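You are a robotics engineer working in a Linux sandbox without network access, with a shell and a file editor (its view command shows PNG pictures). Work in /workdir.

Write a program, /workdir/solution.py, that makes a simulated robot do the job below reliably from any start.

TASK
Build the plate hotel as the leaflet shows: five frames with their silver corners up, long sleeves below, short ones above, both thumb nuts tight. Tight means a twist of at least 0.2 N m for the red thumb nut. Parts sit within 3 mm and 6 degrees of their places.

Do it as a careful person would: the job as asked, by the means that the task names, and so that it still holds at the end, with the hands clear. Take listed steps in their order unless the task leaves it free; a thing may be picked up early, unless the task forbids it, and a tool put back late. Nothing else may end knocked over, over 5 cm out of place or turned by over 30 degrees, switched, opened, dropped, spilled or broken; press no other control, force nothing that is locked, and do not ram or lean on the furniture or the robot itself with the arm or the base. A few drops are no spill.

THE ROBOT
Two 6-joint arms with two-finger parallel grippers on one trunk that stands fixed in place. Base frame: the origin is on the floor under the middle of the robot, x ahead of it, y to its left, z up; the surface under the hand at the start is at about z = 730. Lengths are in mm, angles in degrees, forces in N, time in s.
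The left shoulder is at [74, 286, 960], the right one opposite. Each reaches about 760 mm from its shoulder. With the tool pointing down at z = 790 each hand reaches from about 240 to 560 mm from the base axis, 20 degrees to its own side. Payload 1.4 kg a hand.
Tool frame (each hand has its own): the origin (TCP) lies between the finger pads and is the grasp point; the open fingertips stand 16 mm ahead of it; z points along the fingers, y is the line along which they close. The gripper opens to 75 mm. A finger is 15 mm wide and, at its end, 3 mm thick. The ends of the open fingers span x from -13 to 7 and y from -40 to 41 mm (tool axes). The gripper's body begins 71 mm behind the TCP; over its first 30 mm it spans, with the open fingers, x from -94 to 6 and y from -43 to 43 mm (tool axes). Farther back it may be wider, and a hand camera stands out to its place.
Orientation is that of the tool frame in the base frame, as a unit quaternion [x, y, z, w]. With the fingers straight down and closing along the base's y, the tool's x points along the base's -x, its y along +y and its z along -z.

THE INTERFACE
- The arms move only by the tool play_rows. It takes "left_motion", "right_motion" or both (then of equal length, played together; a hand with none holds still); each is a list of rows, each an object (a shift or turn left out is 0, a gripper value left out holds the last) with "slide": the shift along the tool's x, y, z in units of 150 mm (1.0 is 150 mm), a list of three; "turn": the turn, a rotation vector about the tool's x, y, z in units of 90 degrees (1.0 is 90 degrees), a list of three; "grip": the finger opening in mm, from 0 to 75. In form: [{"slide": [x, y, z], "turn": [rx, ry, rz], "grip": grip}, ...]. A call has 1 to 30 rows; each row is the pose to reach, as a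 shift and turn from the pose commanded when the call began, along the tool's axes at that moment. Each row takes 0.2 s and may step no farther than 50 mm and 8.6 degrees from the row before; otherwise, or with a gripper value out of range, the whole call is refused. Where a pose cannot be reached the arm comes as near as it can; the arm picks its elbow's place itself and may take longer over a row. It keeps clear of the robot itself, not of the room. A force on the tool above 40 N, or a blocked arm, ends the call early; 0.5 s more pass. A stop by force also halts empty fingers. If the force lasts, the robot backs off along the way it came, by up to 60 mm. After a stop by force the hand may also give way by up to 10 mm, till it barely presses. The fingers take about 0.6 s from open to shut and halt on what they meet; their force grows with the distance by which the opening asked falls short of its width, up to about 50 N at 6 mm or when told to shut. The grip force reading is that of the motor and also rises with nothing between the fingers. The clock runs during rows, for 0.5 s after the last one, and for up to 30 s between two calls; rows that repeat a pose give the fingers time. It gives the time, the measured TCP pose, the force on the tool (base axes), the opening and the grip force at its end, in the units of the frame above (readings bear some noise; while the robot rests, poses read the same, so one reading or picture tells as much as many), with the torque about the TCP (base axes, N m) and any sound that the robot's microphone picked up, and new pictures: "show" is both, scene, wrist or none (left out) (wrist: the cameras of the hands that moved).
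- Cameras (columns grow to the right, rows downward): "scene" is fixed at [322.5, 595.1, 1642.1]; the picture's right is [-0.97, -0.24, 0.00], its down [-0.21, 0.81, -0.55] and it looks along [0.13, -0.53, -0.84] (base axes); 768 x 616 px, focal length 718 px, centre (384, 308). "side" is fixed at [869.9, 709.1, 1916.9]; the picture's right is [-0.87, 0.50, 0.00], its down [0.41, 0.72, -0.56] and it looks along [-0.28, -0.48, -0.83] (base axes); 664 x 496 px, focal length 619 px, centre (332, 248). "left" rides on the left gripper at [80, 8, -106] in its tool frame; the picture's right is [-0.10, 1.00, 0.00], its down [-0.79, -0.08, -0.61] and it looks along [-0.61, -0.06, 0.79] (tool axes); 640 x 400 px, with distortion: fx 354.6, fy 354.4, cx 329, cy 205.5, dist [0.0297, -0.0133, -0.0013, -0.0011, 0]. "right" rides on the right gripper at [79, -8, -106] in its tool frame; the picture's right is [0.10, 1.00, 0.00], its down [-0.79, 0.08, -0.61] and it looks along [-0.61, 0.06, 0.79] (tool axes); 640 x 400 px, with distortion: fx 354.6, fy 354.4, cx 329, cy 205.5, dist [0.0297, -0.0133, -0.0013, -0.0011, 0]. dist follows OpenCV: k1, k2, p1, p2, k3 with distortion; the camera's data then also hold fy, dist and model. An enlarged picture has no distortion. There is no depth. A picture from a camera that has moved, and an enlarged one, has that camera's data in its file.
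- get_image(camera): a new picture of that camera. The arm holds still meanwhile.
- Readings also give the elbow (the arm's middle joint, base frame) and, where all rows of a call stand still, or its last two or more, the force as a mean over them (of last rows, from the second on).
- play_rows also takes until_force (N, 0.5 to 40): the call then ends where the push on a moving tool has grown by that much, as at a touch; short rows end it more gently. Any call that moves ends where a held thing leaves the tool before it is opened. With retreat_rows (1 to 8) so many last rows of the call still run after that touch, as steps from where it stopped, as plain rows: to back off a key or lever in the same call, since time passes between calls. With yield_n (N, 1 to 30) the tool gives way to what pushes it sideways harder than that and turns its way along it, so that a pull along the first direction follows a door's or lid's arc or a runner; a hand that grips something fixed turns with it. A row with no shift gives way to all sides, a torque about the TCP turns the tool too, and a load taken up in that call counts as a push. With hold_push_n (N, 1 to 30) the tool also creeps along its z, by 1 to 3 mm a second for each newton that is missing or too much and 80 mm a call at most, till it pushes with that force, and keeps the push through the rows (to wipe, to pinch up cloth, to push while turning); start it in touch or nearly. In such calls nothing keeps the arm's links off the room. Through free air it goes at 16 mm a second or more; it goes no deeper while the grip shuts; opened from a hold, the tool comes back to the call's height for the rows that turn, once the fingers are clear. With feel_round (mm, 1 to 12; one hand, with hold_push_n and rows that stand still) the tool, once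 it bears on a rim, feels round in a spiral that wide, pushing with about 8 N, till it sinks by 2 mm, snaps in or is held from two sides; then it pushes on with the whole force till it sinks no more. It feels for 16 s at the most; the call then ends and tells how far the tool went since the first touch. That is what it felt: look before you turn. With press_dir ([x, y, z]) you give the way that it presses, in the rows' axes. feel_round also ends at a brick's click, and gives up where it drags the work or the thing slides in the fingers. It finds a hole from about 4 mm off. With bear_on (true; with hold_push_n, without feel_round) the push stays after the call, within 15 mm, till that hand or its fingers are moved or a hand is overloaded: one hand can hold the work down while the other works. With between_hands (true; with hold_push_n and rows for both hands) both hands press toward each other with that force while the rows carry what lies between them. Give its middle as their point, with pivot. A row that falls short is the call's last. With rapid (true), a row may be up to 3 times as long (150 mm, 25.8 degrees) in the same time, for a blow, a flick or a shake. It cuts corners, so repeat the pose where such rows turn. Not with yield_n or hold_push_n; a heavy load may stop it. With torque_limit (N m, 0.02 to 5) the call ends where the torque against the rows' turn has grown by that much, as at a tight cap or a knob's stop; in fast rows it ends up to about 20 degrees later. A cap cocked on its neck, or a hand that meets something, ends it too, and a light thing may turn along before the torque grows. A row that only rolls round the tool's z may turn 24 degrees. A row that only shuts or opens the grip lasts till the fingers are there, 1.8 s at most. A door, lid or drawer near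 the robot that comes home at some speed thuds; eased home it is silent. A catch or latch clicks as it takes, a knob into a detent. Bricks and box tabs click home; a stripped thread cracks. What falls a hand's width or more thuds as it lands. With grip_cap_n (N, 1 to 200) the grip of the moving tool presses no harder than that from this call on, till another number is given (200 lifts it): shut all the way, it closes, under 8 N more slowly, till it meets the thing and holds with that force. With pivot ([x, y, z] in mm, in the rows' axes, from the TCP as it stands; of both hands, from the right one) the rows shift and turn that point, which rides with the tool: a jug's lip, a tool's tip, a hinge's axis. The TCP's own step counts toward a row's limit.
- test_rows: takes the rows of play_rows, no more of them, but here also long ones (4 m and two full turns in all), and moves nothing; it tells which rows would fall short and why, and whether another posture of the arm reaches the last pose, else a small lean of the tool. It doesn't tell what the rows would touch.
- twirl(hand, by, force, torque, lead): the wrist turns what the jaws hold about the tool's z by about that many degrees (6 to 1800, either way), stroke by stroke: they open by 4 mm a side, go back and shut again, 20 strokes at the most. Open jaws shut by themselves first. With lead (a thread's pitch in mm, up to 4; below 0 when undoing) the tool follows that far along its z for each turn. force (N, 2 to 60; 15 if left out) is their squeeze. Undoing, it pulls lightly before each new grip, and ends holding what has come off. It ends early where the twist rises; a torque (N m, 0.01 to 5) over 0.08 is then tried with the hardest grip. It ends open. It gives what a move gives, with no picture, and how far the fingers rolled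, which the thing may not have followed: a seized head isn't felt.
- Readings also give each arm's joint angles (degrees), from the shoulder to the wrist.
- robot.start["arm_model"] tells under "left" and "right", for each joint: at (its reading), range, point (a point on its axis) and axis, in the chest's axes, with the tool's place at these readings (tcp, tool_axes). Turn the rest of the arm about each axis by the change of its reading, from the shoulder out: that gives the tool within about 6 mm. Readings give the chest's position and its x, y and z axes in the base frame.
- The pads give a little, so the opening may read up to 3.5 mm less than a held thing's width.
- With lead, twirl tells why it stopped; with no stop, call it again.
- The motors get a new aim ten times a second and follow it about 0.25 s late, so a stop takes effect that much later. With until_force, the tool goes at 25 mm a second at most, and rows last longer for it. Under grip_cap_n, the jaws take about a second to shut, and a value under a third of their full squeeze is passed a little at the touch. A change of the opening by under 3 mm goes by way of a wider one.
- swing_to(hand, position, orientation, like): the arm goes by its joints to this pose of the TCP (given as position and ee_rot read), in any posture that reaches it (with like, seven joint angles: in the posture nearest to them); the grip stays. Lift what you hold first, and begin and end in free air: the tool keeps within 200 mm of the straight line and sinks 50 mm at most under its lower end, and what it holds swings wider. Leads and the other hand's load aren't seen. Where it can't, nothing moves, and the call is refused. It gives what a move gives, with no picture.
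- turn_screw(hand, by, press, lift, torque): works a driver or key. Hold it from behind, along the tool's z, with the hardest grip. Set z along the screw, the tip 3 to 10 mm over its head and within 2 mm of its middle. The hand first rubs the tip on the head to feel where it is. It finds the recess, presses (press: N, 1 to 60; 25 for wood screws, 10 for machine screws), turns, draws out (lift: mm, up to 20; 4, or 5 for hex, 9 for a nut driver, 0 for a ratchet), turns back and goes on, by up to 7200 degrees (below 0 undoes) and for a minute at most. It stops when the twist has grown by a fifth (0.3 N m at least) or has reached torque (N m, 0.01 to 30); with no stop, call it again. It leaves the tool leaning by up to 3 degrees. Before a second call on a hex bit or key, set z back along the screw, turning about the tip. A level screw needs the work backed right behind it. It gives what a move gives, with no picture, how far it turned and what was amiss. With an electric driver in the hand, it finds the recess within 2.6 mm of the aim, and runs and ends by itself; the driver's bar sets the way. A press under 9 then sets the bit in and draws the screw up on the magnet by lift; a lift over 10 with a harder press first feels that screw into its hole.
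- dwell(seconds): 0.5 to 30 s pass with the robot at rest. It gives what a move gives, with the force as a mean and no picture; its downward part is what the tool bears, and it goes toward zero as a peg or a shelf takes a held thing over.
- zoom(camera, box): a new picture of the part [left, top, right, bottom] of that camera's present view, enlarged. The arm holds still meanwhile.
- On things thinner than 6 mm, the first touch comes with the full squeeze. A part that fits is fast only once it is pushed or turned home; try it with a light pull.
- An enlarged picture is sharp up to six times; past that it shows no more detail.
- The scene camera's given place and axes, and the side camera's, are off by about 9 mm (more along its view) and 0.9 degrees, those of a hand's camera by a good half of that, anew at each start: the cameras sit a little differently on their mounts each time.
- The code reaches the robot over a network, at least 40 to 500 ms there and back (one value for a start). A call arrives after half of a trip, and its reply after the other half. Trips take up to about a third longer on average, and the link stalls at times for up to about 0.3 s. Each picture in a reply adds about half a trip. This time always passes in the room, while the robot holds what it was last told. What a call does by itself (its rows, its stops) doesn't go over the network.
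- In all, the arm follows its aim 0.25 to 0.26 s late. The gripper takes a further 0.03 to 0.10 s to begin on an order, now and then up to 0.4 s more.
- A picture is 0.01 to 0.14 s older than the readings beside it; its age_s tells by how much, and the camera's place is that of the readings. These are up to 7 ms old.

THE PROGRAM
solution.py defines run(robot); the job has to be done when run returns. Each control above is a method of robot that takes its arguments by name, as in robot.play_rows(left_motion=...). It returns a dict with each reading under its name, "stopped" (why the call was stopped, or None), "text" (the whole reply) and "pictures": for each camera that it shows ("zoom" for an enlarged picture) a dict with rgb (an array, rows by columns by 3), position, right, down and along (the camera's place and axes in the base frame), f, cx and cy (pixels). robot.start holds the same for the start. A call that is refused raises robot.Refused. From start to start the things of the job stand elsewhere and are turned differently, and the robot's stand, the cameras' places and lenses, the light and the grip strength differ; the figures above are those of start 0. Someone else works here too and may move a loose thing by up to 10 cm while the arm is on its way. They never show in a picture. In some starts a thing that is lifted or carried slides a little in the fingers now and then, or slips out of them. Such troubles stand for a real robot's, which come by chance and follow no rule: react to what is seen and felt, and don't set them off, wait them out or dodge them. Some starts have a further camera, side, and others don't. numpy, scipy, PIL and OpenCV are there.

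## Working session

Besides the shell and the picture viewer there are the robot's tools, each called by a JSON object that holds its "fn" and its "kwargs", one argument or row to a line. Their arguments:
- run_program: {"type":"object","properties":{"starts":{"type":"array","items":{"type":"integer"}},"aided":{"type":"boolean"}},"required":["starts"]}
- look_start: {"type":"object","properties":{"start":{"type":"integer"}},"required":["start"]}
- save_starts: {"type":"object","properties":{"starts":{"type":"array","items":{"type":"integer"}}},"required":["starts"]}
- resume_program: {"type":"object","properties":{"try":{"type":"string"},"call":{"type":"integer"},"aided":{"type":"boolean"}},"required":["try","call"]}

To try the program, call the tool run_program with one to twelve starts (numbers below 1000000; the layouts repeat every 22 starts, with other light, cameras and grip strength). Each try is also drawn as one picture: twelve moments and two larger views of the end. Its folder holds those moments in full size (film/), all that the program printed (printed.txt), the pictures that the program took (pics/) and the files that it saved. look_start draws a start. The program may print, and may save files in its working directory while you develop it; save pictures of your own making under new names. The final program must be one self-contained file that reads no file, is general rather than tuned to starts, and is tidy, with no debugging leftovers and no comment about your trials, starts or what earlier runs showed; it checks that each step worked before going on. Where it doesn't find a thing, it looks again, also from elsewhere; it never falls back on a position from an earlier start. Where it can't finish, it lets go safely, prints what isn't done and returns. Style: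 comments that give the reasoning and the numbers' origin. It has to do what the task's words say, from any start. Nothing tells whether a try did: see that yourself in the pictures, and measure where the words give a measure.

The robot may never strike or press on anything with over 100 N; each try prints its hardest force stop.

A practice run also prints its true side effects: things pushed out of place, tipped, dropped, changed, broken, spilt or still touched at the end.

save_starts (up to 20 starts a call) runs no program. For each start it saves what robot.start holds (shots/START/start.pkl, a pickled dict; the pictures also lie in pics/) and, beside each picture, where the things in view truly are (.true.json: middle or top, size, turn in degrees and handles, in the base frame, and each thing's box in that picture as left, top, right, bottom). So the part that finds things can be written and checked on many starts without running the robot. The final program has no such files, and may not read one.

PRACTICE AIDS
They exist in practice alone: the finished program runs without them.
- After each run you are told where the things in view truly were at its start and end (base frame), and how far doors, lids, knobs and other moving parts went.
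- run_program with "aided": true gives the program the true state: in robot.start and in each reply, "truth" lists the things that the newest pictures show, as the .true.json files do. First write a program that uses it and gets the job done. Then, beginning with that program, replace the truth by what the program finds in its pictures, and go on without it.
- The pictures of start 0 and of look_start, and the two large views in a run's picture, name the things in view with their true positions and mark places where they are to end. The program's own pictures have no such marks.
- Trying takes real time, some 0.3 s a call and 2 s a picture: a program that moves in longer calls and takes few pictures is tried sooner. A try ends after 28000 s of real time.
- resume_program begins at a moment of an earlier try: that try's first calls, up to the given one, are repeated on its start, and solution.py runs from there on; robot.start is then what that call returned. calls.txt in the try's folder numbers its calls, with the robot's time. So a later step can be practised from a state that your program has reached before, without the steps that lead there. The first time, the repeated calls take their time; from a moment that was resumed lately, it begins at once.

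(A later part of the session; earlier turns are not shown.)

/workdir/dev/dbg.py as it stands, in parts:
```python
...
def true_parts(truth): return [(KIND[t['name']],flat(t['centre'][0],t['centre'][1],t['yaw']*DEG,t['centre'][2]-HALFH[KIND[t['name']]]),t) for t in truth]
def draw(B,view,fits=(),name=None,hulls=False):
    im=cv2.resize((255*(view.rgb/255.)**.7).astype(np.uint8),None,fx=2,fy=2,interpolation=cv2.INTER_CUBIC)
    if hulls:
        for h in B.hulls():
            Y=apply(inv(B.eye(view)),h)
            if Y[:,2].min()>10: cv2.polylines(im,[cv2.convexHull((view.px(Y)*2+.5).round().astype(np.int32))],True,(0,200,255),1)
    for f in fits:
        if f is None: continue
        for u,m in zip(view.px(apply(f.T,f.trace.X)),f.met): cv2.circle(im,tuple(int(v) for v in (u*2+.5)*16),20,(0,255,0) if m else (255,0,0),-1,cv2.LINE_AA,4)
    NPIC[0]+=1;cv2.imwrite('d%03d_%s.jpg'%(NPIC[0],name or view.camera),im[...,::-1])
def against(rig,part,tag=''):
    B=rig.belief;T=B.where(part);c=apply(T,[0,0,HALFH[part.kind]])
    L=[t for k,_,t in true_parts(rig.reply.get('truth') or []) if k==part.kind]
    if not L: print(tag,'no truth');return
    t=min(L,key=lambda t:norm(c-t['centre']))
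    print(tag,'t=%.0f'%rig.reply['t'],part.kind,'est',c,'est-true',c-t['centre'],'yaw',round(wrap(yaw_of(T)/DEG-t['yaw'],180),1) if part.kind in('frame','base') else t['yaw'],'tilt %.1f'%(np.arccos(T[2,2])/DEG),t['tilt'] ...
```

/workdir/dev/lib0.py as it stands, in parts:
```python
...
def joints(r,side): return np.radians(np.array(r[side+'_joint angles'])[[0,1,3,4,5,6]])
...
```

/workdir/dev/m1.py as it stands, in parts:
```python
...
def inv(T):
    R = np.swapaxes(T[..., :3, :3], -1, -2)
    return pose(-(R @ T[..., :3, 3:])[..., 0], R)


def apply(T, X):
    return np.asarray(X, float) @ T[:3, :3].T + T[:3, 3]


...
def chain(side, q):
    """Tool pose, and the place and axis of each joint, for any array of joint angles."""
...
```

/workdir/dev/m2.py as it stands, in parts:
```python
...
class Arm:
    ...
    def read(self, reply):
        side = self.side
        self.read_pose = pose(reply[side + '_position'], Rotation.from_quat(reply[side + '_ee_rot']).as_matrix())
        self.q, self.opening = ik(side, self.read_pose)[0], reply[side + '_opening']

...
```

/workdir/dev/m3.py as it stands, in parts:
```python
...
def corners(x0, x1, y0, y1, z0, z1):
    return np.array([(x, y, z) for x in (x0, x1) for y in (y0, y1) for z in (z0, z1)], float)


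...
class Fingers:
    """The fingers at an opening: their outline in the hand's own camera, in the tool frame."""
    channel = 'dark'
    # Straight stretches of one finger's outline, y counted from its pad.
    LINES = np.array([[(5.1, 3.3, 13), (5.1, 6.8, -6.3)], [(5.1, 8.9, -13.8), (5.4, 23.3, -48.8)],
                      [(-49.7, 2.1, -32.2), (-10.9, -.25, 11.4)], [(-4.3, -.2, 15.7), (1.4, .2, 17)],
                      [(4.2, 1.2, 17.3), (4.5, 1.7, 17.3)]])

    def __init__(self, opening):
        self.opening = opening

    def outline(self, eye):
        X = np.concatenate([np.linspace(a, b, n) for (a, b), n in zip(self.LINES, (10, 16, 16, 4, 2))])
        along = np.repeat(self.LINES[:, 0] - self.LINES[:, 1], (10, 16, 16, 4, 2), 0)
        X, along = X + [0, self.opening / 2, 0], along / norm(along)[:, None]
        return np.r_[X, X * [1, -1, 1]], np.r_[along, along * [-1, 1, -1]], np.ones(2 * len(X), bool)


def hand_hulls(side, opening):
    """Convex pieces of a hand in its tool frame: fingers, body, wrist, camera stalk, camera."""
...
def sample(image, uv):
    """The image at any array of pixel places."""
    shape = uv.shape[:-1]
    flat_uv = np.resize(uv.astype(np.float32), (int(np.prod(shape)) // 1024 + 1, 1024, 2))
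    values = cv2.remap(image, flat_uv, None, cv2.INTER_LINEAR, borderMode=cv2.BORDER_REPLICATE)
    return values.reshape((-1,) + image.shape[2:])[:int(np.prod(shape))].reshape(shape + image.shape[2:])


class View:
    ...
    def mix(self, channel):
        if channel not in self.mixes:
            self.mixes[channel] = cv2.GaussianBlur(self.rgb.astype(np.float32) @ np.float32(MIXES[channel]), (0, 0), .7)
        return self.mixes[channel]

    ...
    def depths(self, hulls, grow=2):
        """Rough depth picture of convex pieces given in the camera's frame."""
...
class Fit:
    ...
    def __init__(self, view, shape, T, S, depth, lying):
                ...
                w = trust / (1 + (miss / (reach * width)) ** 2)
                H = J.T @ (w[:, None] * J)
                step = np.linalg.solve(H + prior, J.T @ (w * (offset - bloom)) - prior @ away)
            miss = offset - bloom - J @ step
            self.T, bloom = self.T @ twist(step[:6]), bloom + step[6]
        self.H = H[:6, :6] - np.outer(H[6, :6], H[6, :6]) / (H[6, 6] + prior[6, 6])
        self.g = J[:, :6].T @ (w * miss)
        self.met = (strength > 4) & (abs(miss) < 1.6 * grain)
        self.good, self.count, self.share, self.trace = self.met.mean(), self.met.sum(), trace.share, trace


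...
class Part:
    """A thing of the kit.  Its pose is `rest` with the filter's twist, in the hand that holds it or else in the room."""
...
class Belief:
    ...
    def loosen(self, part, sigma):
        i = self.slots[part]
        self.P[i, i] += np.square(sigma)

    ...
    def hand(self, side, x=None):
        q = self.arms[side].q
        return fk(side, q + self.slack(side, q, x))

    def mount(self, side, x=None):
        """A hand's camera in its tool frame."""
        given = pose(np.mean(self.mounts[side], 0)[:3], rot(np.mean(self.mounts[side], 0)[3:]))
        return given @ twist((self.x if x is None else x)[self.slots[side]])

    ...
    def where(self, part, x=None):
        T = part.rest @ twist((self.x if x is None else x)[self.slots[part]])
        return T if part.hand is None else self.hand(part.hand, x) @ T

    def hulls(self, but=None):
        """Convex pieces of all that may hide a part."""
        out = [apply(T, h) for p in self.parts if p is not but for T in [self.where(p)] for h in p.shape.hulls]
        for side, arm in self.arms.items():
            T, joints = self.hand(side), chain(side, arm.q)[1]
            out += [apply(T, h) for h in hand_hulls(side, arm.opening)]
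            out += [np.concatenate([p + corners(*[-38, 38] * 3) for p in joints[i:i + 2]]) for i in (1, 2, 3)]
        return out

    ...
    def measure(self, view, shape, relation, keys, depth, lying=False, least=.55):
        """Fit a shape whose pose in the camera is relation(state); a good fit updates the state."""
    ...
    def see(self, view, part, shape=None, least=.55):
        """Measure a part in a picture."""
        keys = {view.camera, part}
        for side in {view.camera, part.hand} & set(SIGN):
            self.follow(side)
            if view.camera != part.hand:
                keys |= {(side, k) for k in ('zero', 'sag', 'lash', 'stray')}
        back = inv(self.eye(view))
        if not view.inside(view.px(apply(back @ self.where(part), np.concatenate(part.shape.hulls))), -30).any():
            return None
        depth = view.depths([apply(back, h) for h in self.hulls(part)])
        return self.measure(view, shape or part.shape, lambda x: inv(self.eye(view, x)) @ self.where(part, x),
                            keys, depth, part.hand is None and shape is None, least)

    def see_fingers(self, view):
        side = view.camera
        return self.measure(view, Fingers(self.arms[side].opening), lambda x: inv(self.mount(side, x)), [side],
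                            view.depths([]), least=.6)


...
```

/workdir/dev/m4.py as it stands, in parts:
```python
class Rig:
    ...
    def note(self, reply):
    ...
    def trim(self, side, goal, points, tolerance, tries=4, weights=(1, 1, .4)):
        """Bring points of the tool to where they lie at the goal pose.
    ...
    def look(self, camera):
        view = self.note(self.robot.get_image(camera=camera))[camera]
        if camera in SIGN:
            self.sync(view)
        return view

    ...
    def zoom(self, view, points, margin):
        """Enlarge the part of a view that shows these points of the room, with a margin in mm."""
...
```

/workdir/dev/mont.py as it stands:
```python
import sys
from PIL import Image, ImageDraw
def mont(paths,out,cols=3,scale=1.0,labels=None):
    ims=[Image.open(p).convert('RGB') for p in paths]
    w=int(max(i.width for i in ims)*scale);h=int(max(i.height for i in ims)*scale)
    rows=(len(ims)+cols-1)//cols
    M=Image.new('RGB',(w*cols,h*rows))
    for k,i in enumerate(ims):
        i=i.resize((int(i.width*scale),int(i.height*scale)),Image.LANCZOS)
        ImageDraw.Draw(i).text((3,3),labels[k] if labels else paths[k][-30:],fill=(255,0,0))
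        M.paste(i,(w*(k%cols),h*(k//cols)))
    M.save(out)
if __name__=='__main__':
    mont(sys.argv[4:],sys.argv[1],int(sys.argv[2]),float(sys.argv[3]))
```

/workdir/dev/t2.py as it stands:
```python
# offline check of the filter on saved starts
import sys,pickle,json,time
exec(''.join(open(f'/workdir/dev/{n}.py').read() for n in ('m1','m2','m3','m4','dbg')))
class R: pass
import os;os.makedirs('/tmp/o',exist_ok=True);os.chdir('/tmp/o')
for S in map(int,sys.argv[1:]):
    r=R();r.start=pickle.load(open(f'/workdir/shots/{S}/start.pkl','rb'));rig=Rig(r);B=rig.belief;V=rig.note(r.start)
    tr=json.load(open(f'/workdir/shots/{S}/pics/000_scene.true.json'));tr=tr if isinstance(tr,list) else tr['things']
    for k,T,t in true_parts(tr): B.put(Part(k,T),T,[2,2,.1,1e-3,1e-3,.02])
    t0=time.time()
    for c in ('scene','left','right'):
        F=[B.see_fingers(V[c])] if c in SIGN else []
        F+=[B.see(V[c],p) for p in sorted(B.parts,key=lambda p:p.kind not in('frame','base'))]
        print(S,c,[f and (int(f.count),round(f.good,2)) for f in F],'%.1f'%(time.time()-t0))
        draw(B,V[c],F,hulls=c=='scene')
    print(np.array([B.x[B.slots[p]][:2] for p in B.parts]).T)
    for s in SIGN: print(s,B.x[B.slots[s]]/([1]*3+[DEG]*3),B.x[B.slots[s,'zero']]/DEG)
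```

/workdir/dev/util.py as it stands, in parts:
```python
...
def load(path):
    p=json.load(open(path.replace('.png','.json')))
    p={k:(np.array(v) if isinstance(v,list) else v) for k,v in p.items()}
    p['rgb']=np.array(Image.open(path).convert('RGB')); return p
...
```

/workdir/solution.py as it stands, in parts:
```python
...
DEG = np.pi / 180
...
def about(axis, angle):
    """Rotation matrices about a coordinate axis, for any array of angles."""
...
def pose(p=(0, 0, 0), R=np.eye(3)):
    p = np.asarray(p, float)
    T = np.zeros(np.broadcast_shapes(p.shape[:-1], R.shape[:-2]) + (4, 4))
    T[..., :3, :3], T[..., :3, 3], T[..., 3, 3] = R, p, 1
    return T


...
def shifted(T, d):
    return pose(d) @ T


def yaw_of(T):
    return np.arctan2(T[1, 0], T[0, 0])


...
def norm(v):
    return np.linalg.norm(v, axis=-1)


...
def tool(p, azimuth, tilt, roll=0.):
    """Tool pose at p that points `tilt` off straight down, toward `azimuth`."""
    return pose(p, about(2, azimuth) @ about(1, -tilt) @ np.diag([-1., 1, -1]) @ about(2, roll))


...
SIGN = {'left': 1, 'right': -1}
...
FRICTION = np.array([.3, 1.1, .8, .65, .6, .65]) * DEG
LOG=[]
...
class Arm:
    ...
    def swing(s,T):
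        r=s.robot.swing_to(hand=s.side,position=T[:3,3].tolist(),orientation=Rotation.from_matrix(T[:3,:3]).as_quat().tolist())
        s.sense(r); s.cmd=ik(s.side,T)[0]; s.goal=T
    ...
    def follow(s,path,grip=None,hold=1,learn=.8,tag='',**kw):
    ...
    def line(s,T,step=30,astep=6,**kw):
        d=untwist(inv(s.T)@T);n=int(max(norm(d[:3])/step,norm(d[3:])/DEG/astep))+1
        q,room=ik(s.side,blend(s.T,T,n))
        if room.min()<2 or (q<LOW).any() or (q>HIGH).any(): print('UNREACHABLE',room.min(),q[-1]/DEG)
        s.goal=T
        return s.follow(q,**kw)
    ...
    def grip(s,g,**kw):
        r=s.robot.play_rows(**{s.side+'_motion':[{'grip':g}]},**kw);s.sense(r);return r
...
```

View /workdir/dev/m1.png

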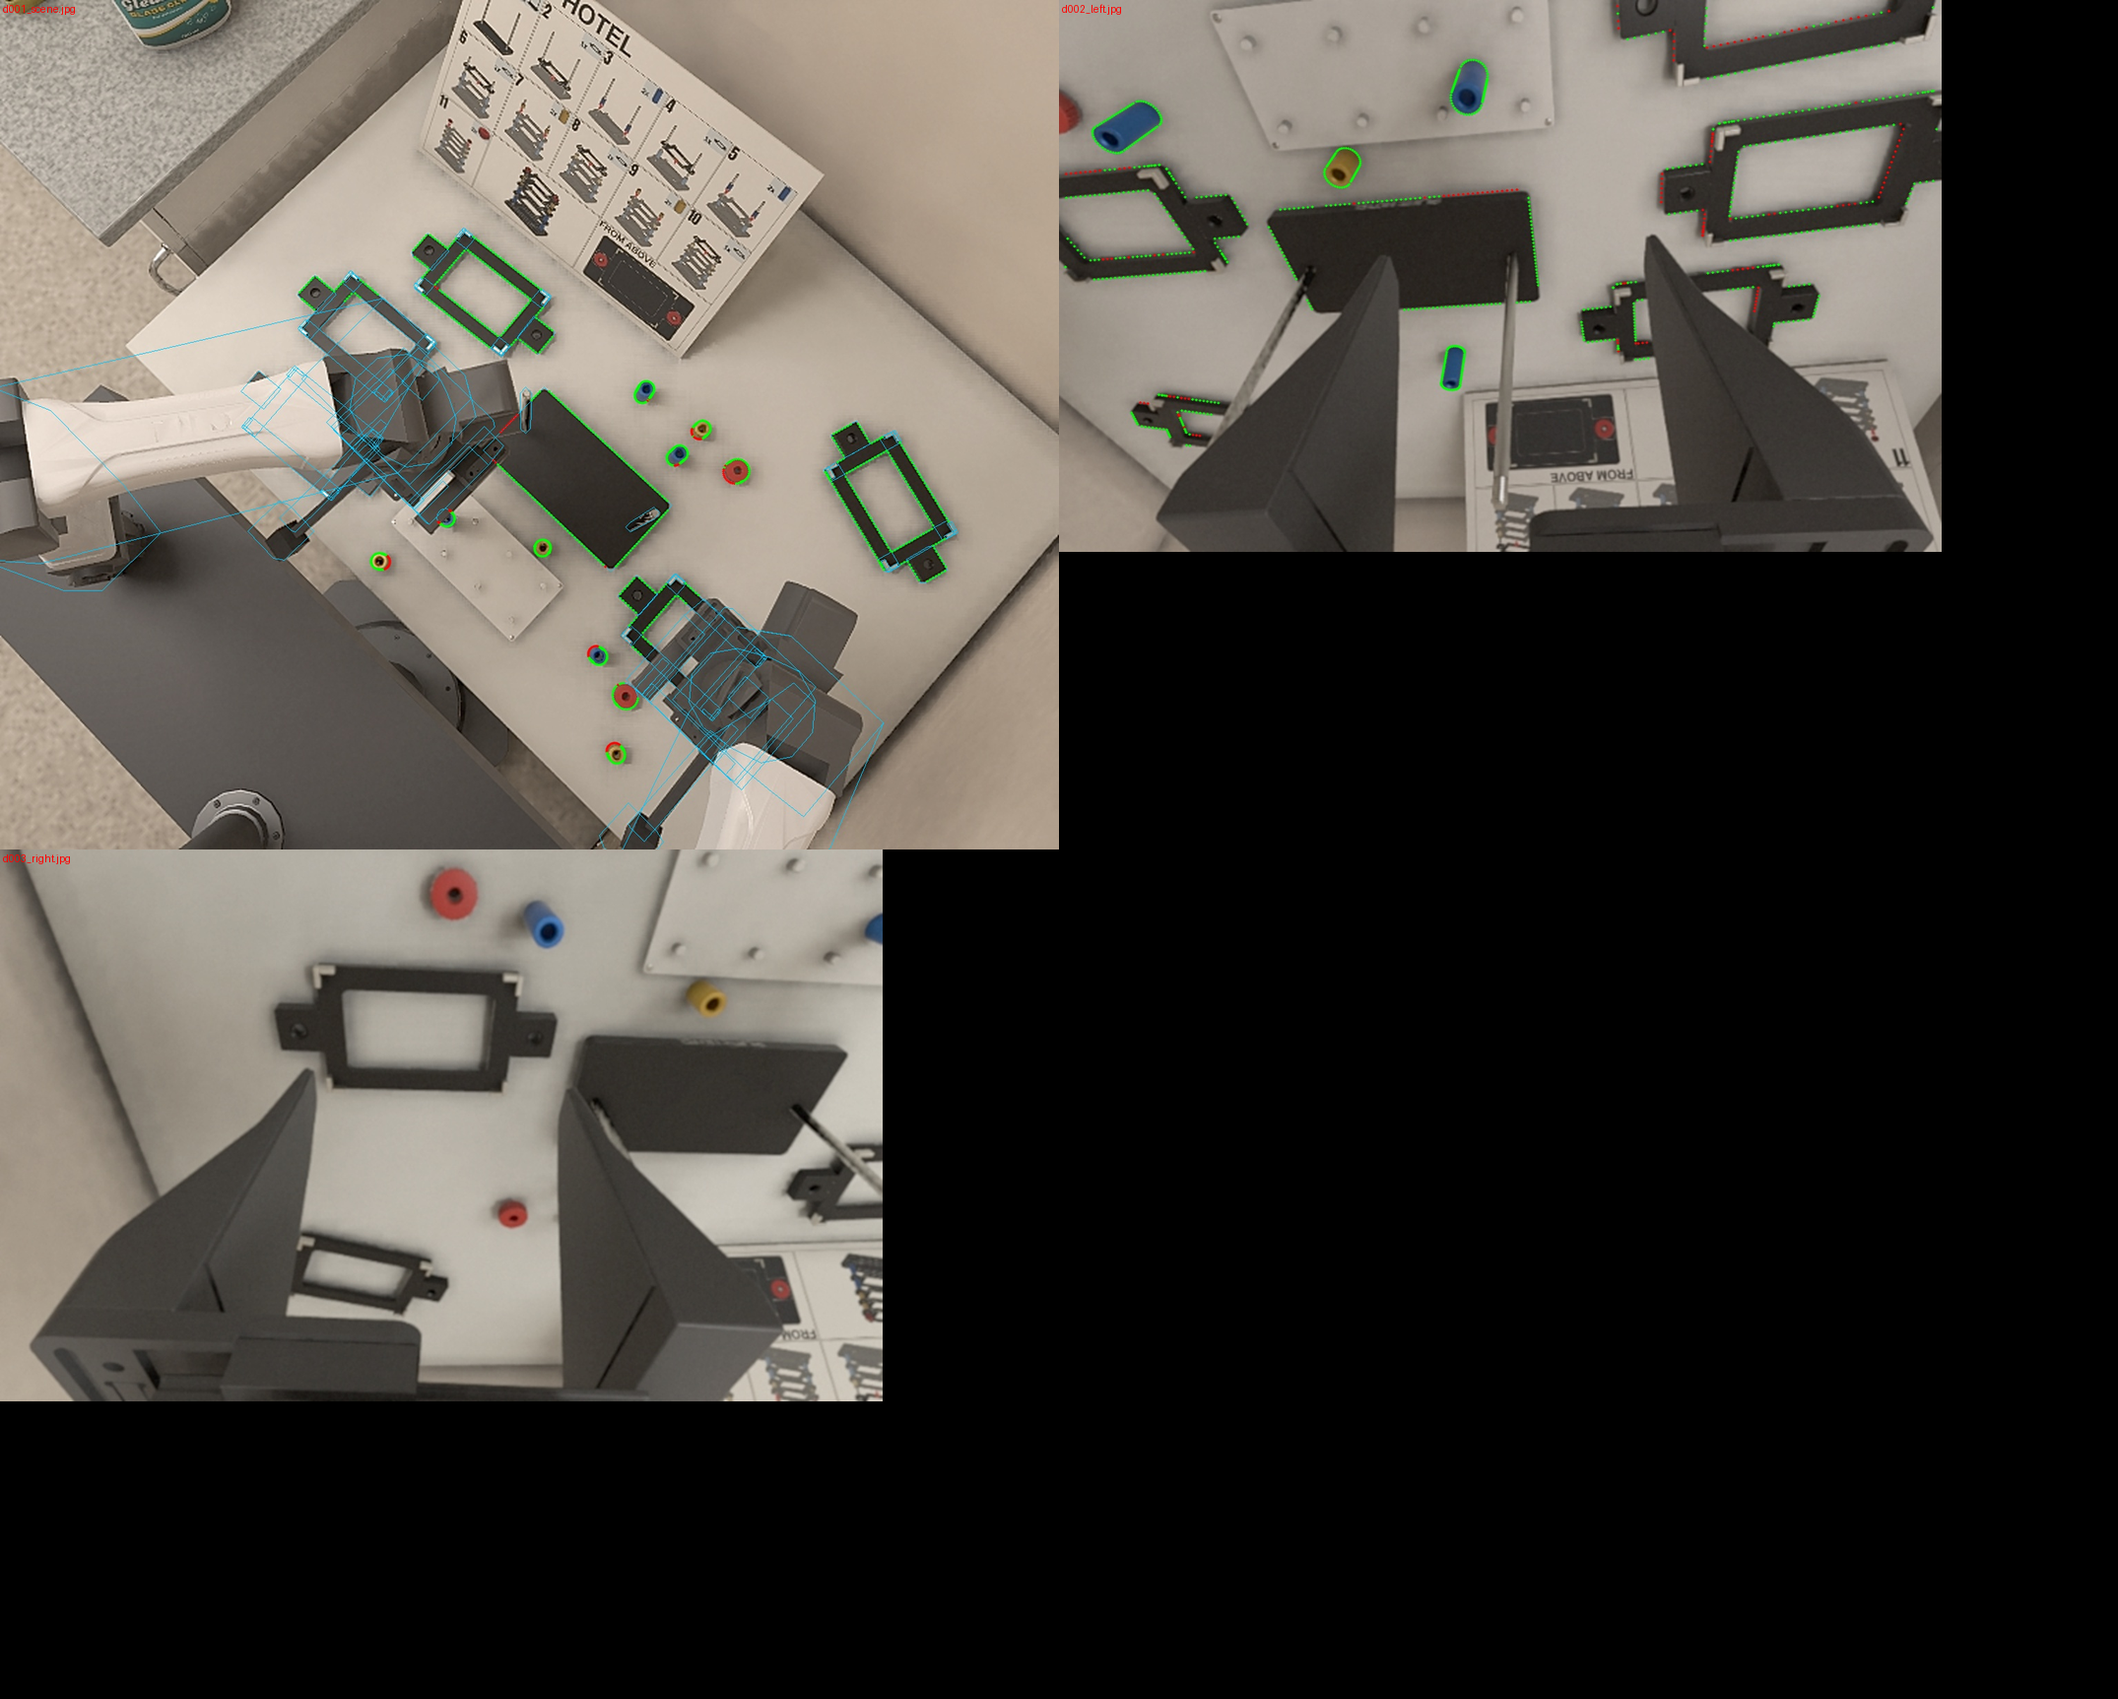

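```bash
cd /workdir; sed -i 's/along = np.repeat(self.LINES\[:, 0\] - self.LINES\[:, 1\]/along = np.repeat(self.LINES[:, 1] - self.LINES[:, 0]/' dev/m3.py; sed -i 's/round(f.good,2)) for f in F/int(100*f.good)) for f in F/' dev/t2.py; python3 dev/t2.py 9 11 21 2 3 7 | grep -v '^ *\['
```

```text
9 scene [(128, 91), (193, 98), (209, 100), (40, 100), (62, 100), None, (68, 91), (46, 80), (71, 95), (61, 82), (58, 100), (45, 77), (44, 75), (45, 77), (38, 76), (33, 97)] 0.4
9 left [(72, 75), (103, 85), (96, 76), (57, 80), (147, 74), (138, 88), (48, 63), None, (74, 100), (74, 100), (74, 100), (58, 100), None, None, None, None, None] 1.2
9 right [(79, 82), None, None, None, None, None, None, None, None, None, None, None, None, None, None, None, None] 1.6
left [-0.27 -5.71  0.53 -0.4  -0.2  -0.19] [-1.4  -2.12  1.83 -3.53 -0.33 -1.49]
right [ 3.88  0.42 -3.02 -0.13  0.07  0.6 ] [0. 0. 0. 0. 0. 0.]
11 scene [(145, 100), (208, 99), (205, 100), (204, 97), (175, 100), (200, 90), (74, 100), (74, 100), (74, 100), (74, 100), (58, 100), (58, 100), (58, 100), (58, 100), (33, 66), (33, 66)] 0.4
11 left [None, (98, 98), (65, 98), None, (119, 86), (190, 99), (172, 83), (74, 100), None, (74, 100), (74, 100), (23, 100), (55, 94), None, (58, 100), None, None] 1.2
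11 right [None, (113, 98), (125, 80), None, (110, 85), (111, 84), (31, 65), (74, 100), (72, 100), (49, 85), (74, 100), (58, 100), (58, 100), None, (58, 100), None, (31, 62)] 2.1
left [-0.37  0.59 -2.91 -0.1   0.09  0.15] [-1.03  0.08 -0.02  0.53 -1.92  0.38]
right [ 0.26 -1.05  2.14  0.07  0.04  0.13] [-0.8  -0.25  0.17 -0.32 -1.78  0.59]
21 scene [(95, 95), (70, 100), None, None, (19, 100), (16, 80), (74, 100), (67, 90), (74, 100), (60, 81), (45, 77), (42, 72), (45, 77), (24, 88), (36, 72), (35, 70)] 0.3
21 left [None, (114, 92), None, None, (134, 70), None, (73, 76), None, None, None, (71, 95), None, None, None, None, None, None] 0.9
21 right [(62, 64), None, (96, 96), None, (44, 70), None, None, None, None, None, (31, 100), None, (58, 100), None, None, None, None] 1.4
left [-1.59  2.85 -1.03  0.13  0.17  0.  ] [ 0.96  0.97 -0.61  1.16  0.18 -1.59]
right [3.58 5.82 2.89 0.05 0.22 0.  ] [ 0.11  1.3   0.34  0.73  2.43 -1.2 ]
2 scene [(105, 92), (194, 98), (207, 93), (195, 99), (74, 60), (186, 93), (74, 100), (74, 100), (74, 100), (74, 100), (42, 91), None, (47, 81), (50, 86), (37, 74), (13, 100)] 0.4
2 left [(78, 81), None, None, None, None, None, (64, 92), None, None, None, None, None, None, None, None, None, (34, 68)] 0.9
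2 right [(66, 68), (82, 96), (95, 97), (164, 95), (39, 86), (165, 95), None, (74, 100), (74, 100), (25, 100), (73, 98), (23, 100), (58, 100), None, None, (31, 65), (32, 64)] 1.8
left [ 2.54  2.08 -9.87  0.03  0.2  -0.4 ] [ 0.97 -0.38  0.37  1.29 -0.1  -1.02]
right [ 2.15  0.11  4.01 -0.31  0.17 -0.11] [ 0.64 -0.58  0.33 -0.3   1.41  0.12]
3 scene [(107, 78), (193, 99), (209, 100), (133, 100), (21, 84), None, (71, 95), (74, 100), None, (35, 81), (53, 91), (48, 82), (43, 74), (50, 86), (37, 74), (35, 70)] 0.3
3 left [(65, 67), (95, 97), (15, 55), None, (125, 82), (88, 98), (154, 78), (74, 100), None, (74, 100), (74, 100), None, (58, 100), (58, 100), None, (31, 62), (31, 62)] 1.2
3 right [(74, 77), None, None, None, None, None, None, None, None, None, None, None, None, None, None, None, None] 1.6
left [-0.82 -0.62  3.58  0.1   0.14 -0.07] [-0.22 -0.13 -0.1   0.84 -1.4  -1.99]
right [ 0.13  1.91 -0.07 -0.19 -0.04 -0.41] [0. 0. 0. 0. 0. 0.]
7 scene [(146, 100), (193, 92), (186, 93), (210, 94), (198, 94), (213, 96), (74, 100), (72, 97), (74, 100), (74, 100), (58, 100), (44, 75), (58, 100), (58, 100), (33, 66), (35, 70)] 0.4
7 left [(70, 72), (91, 96), (25, 60), None, (90, 72), (135, 99), (170, 84), (73, 98), (74, 100), None, (52, 100), (54, 93), (40, 100), (27, 100), (58, 100), None, None] 1.2
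7 right [(71, 73), None, None, None, (47, 82), (134, 89), (157, 93), (74, 100), (74, 100), (74, 100), (39, 100), (58, 100), None, (58, 100), (58, 100), (32, 64), None] 2.0
left [ 2.47 -3.35  4.4  -0.08 -0.08 -0.18] [-0.01  0.82 -0.89  1.95 -1.61  0.02]
right [-0.8   0.63  3.36 -0.2  -0.29  0.34] [ 2.27 -1.36  0.78 -2.23  2.14  4.07]
```

```bash
cd /workdir; cat > dev/t3.py <<'EOF'
import sys,pickle,json,time
exec(''.join(open(f'/workdir/dev/{n}.py').read() for n in ('m1','m2','m3','m4','dbg')))
class R: pass
import os;os.chdir('/tmp/o')
for S,c in ((11,'left'),(9,'right')):
    r=R();r.start=pickle.load(open(f'/workdir/shots/{S}/start.pkl','rb'));rig=Rig(r);B=rig.belief;V=rig.note(r.start)
    tr=json.load(open(f'/workdir/shots/{S}/pics/000_scene.true.json'));tr=tr if isinstance(tr,list) else tr['things']
    for k,T,t in true_parts(tr): B.put(Part(k,T),T,[2,2,.1,1e-3,1e-3,.02])
    v=V[c];F=[B.measure(v, Fingers(75), lambda x: inv(B.mount(c, x)), [c], v.depths([]), least=0)]
    F+=[B.see(v,p,least=0) for p in [p for p in B.parts if p.kind in('frame','base')][:1]]
    draw(B,v,F,hulls=S==9)
EOF
python3 dev/t3.py; cd /tmp/o; python3 /workdir/dev/mont.py /workdir/dev/m1.png 2 .65 d001_left.jpg d002_right.jpg
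```

```text
(no output)
```

View /workdir/dev/m1.png

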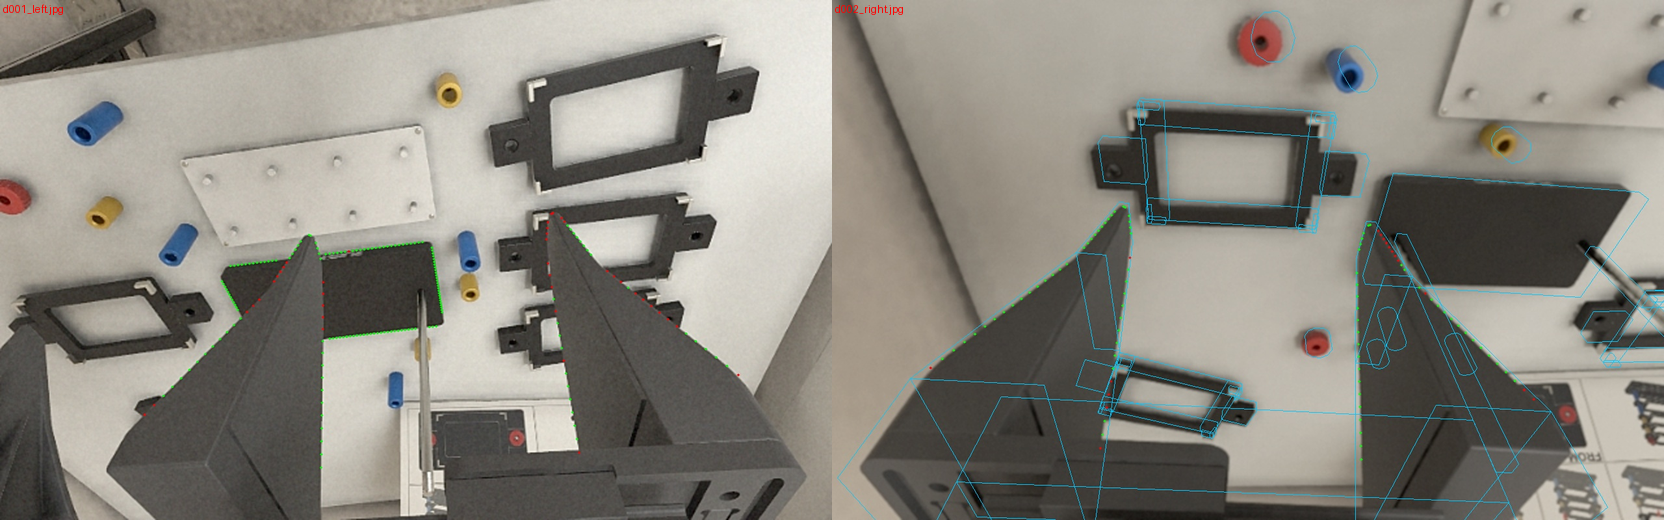

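```bash
cd /workdir; python3 - <<'EOF'
s=open('/workdir/dev/m3.py').read()
s=s.replace("(5.4, 23.3, -48.8)","(5.4, 22.2, -46.2)").replace("(-10.9, -.25, 11.4)","(-13, -.12, 9)")
s=s.replace('''    def hulls(self, but=None):
        """Convex pieces of all that may hide a part."""
''','''    def hulls(self, camera, but=None):
        """Convex pieces of all that may hide a part from a camera."""
''')
s=s.replace('''            T, joints = self.hand(side), chain(side, arm.q)[1]
            out += [apply(T, h) for h in hand_hulls(side, arm.opening)]
            out += [np.concatenate([p + corners(*[-38, 38] * 3) for p in joints[i:i + 2]]) for i in (1, 2, 3)]
''','''            T, (_, joints, axes) = self.hand(side), chain(side, arm.q)
            out += [apply(T, h) for h in hand_hulls(side, arm.opening)[:8 if side == camera else None]]
            if side != camera:
                joints[5] -= 75 * axes[4]
                out += [np.concatenate([p + corners(*[-36, 36] * 3) for p in joints[i:i + 2]]) for i in range(1, 5)]
''')
s=s.replace("self.hulls(part)])","self.hulls(view.camera, part)])")
s=s.replace('''        self.good, self.count, self.share, self.trace = self.met.mean(), self.met.sum(), trace.share, trace
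''','''        # Black before black shows no edge, and so speaks neither for nor against the fit.
        image = view.mix(shape.channel)
        mute = ~self.met & (shape.channel == 'dark')
        if self.met.any():
            inner, outer = (sample(image, trace.uv + k * (1.5 + 2 * grain) * trace.normal) for k in (-1, 1))
            mute &= np.maximum(inner, outer) < .65 * np.median(inner[self.met]) + .35 * np.median(outer[self.met])
        self.count, self.share, self.trace = self.met.sum(), trace.share, trace
        self.good = self.count / (len(mute) - .75 * mute.sum())
''')
open('/workdir/dev/m3.py','w').write(s)
s=open('/workdir/dev/dbg.py').read()
s=s.replace("B.hulls()","B.hulls(view.camera)")
open('/workdir/dev/dbg.py','w').write(s)
EOF
python3 dev/t2.py 9 11 21 2 3 7 | grep -v '^ *\[' | grep -v scene; python3 -c "
from PIL import Image
M=Image.new('RGB',(1200,400))
M.paste(Image.open('/tmp/o/d003_right.jpg').crop((560,0,880,160)).resize((800,400),Image.LANCZOS),(0,0))
M.paste(Image.open('shots/11/pics/000_right.png').crop((0,110,50,160)).resize((400,400),Image.LANCZOS),(800,0))
M.save('dev/m1.png')"
```

```text
9 left [(73, 91), (103, 85), (99, 85), (56, 78), (146, 82), (138, 88), (49, 71), None, (74, 100), (74, 100), (74, 100), (58, 100), None, None, None, None, None] 1.4
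9 right [(82, 93), (108, 92), (60, 84), (74, 88), None, (147, 75), None, None, None, None, (67, 90), (58, 100), None, None, None, (32, 64), (35, 70)] 2.3
left [-0.23 -5.75  0.52 -0.42 -0.21 -0.19] [-1.42 -2.14  1.9  -3.64 -0.35 -1.53]
right [ 3.57  0.34 -2.96 -0.16  0.19  0.58] [-1.02 -0.59  0.57 -0.29 -1.86  0.12]
11 left [(61, 86), (105, 99), (79, 98), None, (121, 92), (196, 99), (170, 88), (74, 100), (74, 100), (74, 100), (74, 100), (50, 100), (54, 93), (16, 100), (58, 100), None, None] 1.4
11 right [(59, 85), (112, 98), (118, 83), (15, 100), (109, 91), (121, 88), (32, 85), (74, 100), (55, 100), (50, 86), (74, 100), (58, 100), (58, 100), None, (58, 100), None, (31, 62)] 2.5
left [-1.42 -2.79 -3.78 -0.16 -0.06  0.29] [-0.6   0.27 -0.38  0.84 -1.99  0.61]
right [1.93 0.86 3.99 0.14 0.09 0.1 ] [-0.85 -0.71  0.59 -0.36 -1.71  0.61]
21 left [(49, 78), (110, 94), (34, 84), (106, 97), (132, 81), (67, 89), (73, 86), (12, 100), (70, 94), (74, 100), (73, 98), None, (56, 96), None, (58, 100), (31, 62), None] 1.3
21 right [(62, 87), (96, 84), (91, 97), (193, 95), (47, 82), (149, 78), None, None, (70, 94), None, (73, 98), None, (58, 100), None, (58, 100), (37, 74), (36, 72)] 2.3
left [-2.71  4.88  2.1  -0.01 -0.04 -0.21] [ 1.08  0.84 -0.63  1.94  0.22 -1.43]
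right [3.92 6.4  2.55 0.28 0.11 0.05] [ 0.32  1.7  -1.45  3.48  3.15 -1.31]
2 left [(76, 92), (99, 99), None, (98, 98), (122, 91), (36, 73), (164, 82), (60, 100), (74, 100), None, (74, 100), (33, 97), (58, 100), None, None, (33, 66), (33, 66)] 1.4
2 right [(64, 86), (81, 95), (105, 97), (164, 95), (40, 96), (166, 96), None, (74, 100), (74, 100), (35, 100), (74, 100), (23, 100), (58, 100), None, None, (32, 68), (30, 60)] 2.4
left [ 2.32  2.35 -9.98  0.13  0.28 -0.42] [ 0.84  0.73 -0.9   2.6  -0.19 -1.17]
right [ 2.12  0.18  3.94 -0.28  0.18 -0.12] [ 0.75 -0.63  0.32 -0.22  1.46  0.28]
3 left [(66, 87), (95, 97), (14, 60), None, (128, 86), (89, 98), (156, 87), (74, 100), None, (74, 100), (74, 100), None, (58, 100), (58, 100), None, (32, 64), (32, 64)] 1.8
3 right [(75, 93), (95, 91), None, (59, 91), None, (135, 79), None, (71, 95), None, None, (19, 61), (43, 84), None, None, None, (33, 66), (30, 60)] 2.5
left [-0.8  -0.53  3.57  0.13  0.13 -0.05] [-0.19 -0.18 -0.06  0.81 -1.37 -1.96]
right [ 0.48  2.19 -0.22 -0.07 -0.17 -0.37] [ 0.35  0.68 -0.75  1.92  1.03  1.51]
7 left [(70, 90), (91, 96), (25, 60), None, (90, 81), (135, 99), (171, 92), (73, 98), (74, 100), None, (53, 100), (52, 89), (40, 100), (27, 100), (58, 100), None, None] 1.4
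7 right [(73, 90), (85, 91), (58, 97), (99, 100), (141, 96), (134, 89), (156, 96), (74, 100), (74, 100), (74, 100), (39, 100), (58, 100), (58, 100), (58, 100), (58, 100), (33, 66), None] 2.4
left [ 2.5  -3.34  4.42 -0.06 -0.1  -0.18] [-0.04  0.8  -0.88  1.94 -1.64 -0.02]
right [-0.96  0.6   3.41 -0.21 -0.23  0.33] [ 2.46 -1.58  1.04 -2.47  2.31  4.3 ]
```

View /workdir/dev/m1.png

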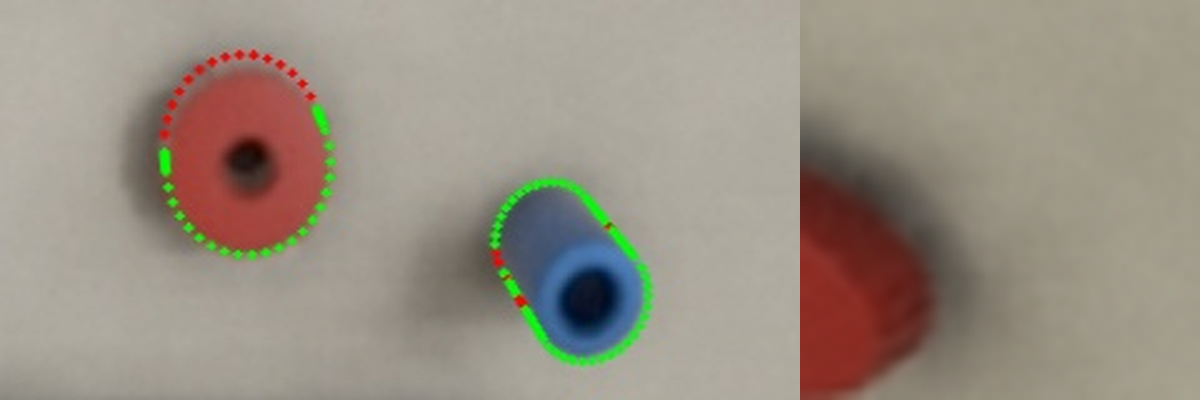

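```bash
cd /workdir; cat > dev/x0.py <<'EOF'

PAD=np.array([-2.5,0,12.])
def padpose(p,az,tilt,pad=PAD): return tool(p,az,tilt)@pose(-pad)
def survey(rig,side,name=None,fingers=False,d=True):
    B=rig.belief;v=rig.look(side);F=[B.see_fingers(v)] if fingers else []
    F+=[B.see(v,p) for p in sorted(B.parts,key=lambda p:(p.kind not in('frame','base'),norm(B.where(p)[:3,3]-B.eye(v)[:3,3]))) if p.kind!='nut' or p.hand]
    if d: draw(B,v,F,name)
    return v
def both(rig,T): rig.follow({s:rig.line(s,T[s]) for s in T})
def setup(robot):
    rig=Rig(robot);B=rig.belief;V=rig.note(robot.start)
    for k,T,t in true_parts(robot.start['truth']): B.put(Part(k,T),T,[.4,.4,.1,1e-3,1e-3,.006])
    for s in SIGN: B.see_fingers(V[s])
    for s in SIGN: rig.swing(s,tool([330,280*SIGN[s],990],0,0))
    for p,az,tilt in (([400,250,900],10,5),([420,200,1010],-35,10),([380,300,850],25,15),([330,280,1000],0,10)):
        both(rig,{s:tool(np.array(p)*[1,SIGN[s],1],az*SIGN[s]*DEG,tilt*DEG) for s in SIGN})
        for s in SIGN: survey(rig,s,fingers=True,d=False)
    return rig
def nearest(B,kind,xy): return min((p for p in B.parts if p.kind==kind),key=lambda p:norm(B.where(p)[:2,3]-xy))
def pick(rig,side,part,G,opening,mass=0):
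    B=rig.belief;a=rig.arms[side]
    T=G(B.where(part));TAG[0]='over'
    rig.go(side,shifted(T,[0,0,1000-T[2,3]]),grip=opening)
    rig.go(side,shifted(T,[0,0,70]))
    B.loosen(part,[20,20,0,0,0,.2]);survey(rig,side,'hover');T=G(B.where(part));TAG[0]='down'
    rig.go(side,shifted(T,[0,0,8]),20);rig.go(side,T,4);print('trim',rig.trim(side,T,[PAD],1,2,(1,1,1)))
    TAG[0]='grip';print('opening',rig.grip(side,0),rig.reply[side+'_gripper_force'])
    B.put(part,B.where(part),[2,2,2,.03,.03,.03],side);a.load=(mass,part.rest[:3,3]);TAG[0]='lift'
    rig.go(side,shifted(B.hand(side),[0,0,20]),8);print('lag after lift',(a.lag()-a.way*FRICTION)/DEG,a.bias/DEG)
    rig.go(side,shifted(T,[0,0,1000-T[2,3]]));survey(rig,side,'held');against(rig,part,'held')
def observer(B,side,base):
    c=B.where(base)[:3,3]
    return tool(c+[-35,185*SIGN[side],300],-68*SIGN[side]*DEG,40*DEG)
def rod(B,base,side):
    return max((apply(B.where(base),[s*SPAN,0,ROD_TOP]) for s in(-1,1)),key=lambda p:p[1]*SIGN[side])
OTHER={'left':'right','right':'left'}
def thread(rig,side,part,base,goal,points,depth,release=True,opening=65):
    B=rig.belief;o=OTHER[side];a=rig.arms[side]
    T=lambda h: shifted(goal(),[0,0,h])@inv(inv(B.hand(side))@B.where(part))
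    TAG[0]='carry';both(rig,{side:T(40),o:observer(B,o,base)});rig.go(side,T(7),10)
    for k in range(2):
        B.loosen(part,[1,1,1,.01,.01,.01])
        for c in (side,o):
            v=survey(rig,c,'rod'+c)
            if k: z=rig.zoom(v,[rod(B,base,side)-[0,0,25],rod(B,base,side)+[0,0,25]],10);draw(B,z,[B.see(z,part)],'zoom'+c)
        against(rig,part,'at rod');against(rig,base)
        print('trim',rig.trim(side,T(6),apply(inv(B.hand(side))@B.where(part),points),.6))
    G=inv(B.hand(side))@B.where(part);T0=T(0)
    for h in depth:
        TAG[0]='in';rig.go(side,shifted(T0,[0,0,-h]),4 if h<15 else 10,free=False)
        print(h,'off',B.hand(side)[:3,3]-T0[:3,3],'lag',(a.lag()-a.way*FRICTION)/DEG,rig.reply[side+'_ft_force'])
    rig.look(o);rig.look('scene');against(rig,part,'on rod');against(rig,base)
    if release:
        rig.grip(side,opening);print(rig.reply['text'].split('chest axes')[1][60:]);a.load=(0,np.zeros(3))
        B.put(part,shifted(goal(),[0,0,-200]),[1,1,30,.001,.001,.01])
        rig.go(side,shifted(T0,[0,0,45]));rig.look('scene');print([t for t in rig.reply['truth'] if t['centre'][2]>745 and abs(t['centre'][0]-goal()[0,3])<15])
EOF
cat > dev/e7.py <<'EOF'

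def run(robot):
  try:
    rig=setup(robot);B=rig.belief;base=nearest(B,'base',[0,0])
    for s in SIGN: print(s,B.x[B.slots[s]]/([1]*3+[DEG]*3),B.x[B.slots[s,'zero']]/DEG)
    f=nearest(B,'frame',[405,304])
    def G(T):
        if T[1,0]<0: T=T@pose([0,0,0],about(2,np.pi))
        return padpose(apply(T,[75.5,0,10]),yaw_of(T)-np.pi/2,25*DEG)
    pick(rig,'left',f,G,64,.1)
    def goal():
        T=B.where(base)@pose([0,0,ROD_TOP])
        return T if T[:3,0]@B.where(f)[:3,0]>0 else T@pose([0,0,0],about(2,np.pi))
    thread(rig,'left',f,base,goal,[[84,0,0],[-84,0,0]],(4,12,30,60))
    both(rig,{s:tool([330,280*SIGN[s],1000],0,10*DEG) for s in SIGN})
    p=nearest(B,'long',[323,-147])
    pick(rig,'right',p,lambda T:padpose(apply(T,[0,0,27]),20*DEG,25*DEG),40)
    def goal2():
        T=B.where(p);return pose(rod(B,base,'right'),about(2,yaw_of(T)-yaw_of(B.hand('right'))+np.pi+10*DEG))
    g=goal2();thread(rig,'right',p,base,lambda:pose(rod(B,base,'right'),g[:3,:3]),[[0,0,0]],(4,12,40,75),opening=35)
  finally: pickle.dump(LOG,open('log.pkl','wb'))
EOF
cat > mk.sh <<'EOF'
#!/bin/bash
cd /workdir/dev; for n in "$@"; do cat $n.py; done > ../solution.py; python3 -m py_compile ../solution.py; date
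EOF
chmod +x mk.sh; ./mk.sh m1 m2 m3 m4 dbg x0 e7
```

```text
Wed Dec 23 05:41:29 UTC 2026
```

{"fn": "run_program", "kwargs": {
  "starts": [9],
  "aided": true
}}

```text
start 9: the program crashed; ended at 5 s after 4 calls; force stops 0; side effects: none; picture: runs/011_start9/film.png
truly, at the start (base frame, mm): hotel base middle [454.0, 6.0, 837.0], turned -90.0 degrees; plate frame middle [539.0, 243.0, 739.0], turned -85.0 degrees; long sleeve middle [552.0, -61.0, 750.0], turned 6.0 degrees; long sleeve middle [315.0, 80.0, 756.0], turned 40.0 degrees; plate frame middle [688.0, -276.0, 739.0], turned 72.0 degrees; long sleeve middle [582.0, 18.0, 750.0], turned 32.0 degrees; long sleeve middle [323.0, -147.0, 750.0], turned -149.0 degrees; plate frame middle [405.0, 304.0, 739.0], turned -86.0 degrees; short sleeve middle [367.0, -21.0, 742.0], turned -81.0 degrees; short sleeve middle [228.0, 103.0, 742.0], turned 135.0 degrees; plate frame middle [405.0, -220.0, 739.0], turned -89.0 degrees; short sleeve middle [259.0, -235.0, 742.0], turned 166.0 degrees; short sleeve middle [597.0, -61.0, 742.0], turned -68.0 degrees; plate frame middle [278.0, 267.0, 739.0], turned -85.0 degrees; red thumb nut middle [590.0, -124.0, 738.0], turned 159.0 degrees; red thumb nut middle [312.0, -202.0, 738.0], turned -153.0 degrees
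truly, at the end (base frame, mm): hotel base middle [454.0, 6.0, 837.0], turned -90.0 degrees; plate frame middle [539.0, 243.0, 739.0], turned -85.0 degrees; long sleeve middle [552.0, -61.0, 750.0], turned 6.0 degrees; long sleeve middle [315.0, 80.0, 756.0], turned 40.0 degrees; plate frame middle [688.0, -276.0, 739.0], turned 72.0 degrees; long sleeve middle [582.0, 18.0, 750.0], turned 32.0 degrees; long sleeve middle [323.0, -147.0, 750.0], turned -149.0 degrees; plate frame middle [405.0, 304.0, 739.0], turned -86.0 degrees; short sleeve middle [367.0, -21.0, 742.0], turned -81.0 degrees; short sleeve middle [228.0, 103.0, 742.0], turned 135.0 degrees; plate frame middle [405.0, -220.0, 739.0], turned -89.0 degrees; short sleeve middle [259.0, -235.0, 742.0], turned 166.0 degrees; short sleeve middle [597.0, -61.0, 742.0], turned -68.0 degrees; plate frame middle [278.0, 267.0, 739.0], turned -85.0 degrees; red thumb nut middle [590.0, -124.0, 738.0], turned 159.0 degrees; red thumb nut middle [312.0, -202.0, 738.0], turned -153.0 degrees
Traceback (most recent call last):
  File "solution.py", line 831, in run
    rig=setup(robot);B=rig.belief;base=nearest(B,'base',[0,0])
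  File "solution.py", line 788, in setup
    for s in SIGN: survey(rig,s,fingers=True,d=False)
                   ~~~~~~^^^^^^^^^^^^^^^^^^^^^^^^^^^^
  File "solution.py", line 776, in survey
    B=rig.belief;v=rig.look(side);F=[B.see_fingers(v)] if fingers else []
                   ~~~~~~~~^^^^^^
  File "solution.py", line 729, in look
    view = self.note(self.robot.get_image(camera=camera))[camera]
           ~~~~~~~~~^^^^^^^^^^^^^^^^^^^^^^^^^^^^^^^^^^^^^
  File "solution.py", line 640, in note
    arm.read(reply)
    ~~~~~~~~^^^^^^^
  File "solution.py", line 152, in read
    self.read_pose = pose(reply[side + '_position'], Rotation.from_quat(reply[side + '_ee_rot']).as_matrix())
                          ~~~~~^^^^^^^^^^^^^^^^^^^^
KeyError: 'left_position'
```

```bash
cd /workdir; python3 - <<'EOF'
s=open('/workdir/dev/m4.py').read()
s=s.replace("""        view = self.note(self.robot.get_image(camera=camera))[camera]
""","""        reply = self.robot.get_image(camera=camera)
        self.reply['truth'] = reply.get('truth')  # DEV
        view = View(camera, reply['pictures'][camera])
""")
open('/workdir/dev/m4.py','w').write(s)
EOF
./mk.sh m1 m2 m3 m4 dbg x0 e7
```

```text
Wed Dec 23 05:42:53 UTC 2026
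```

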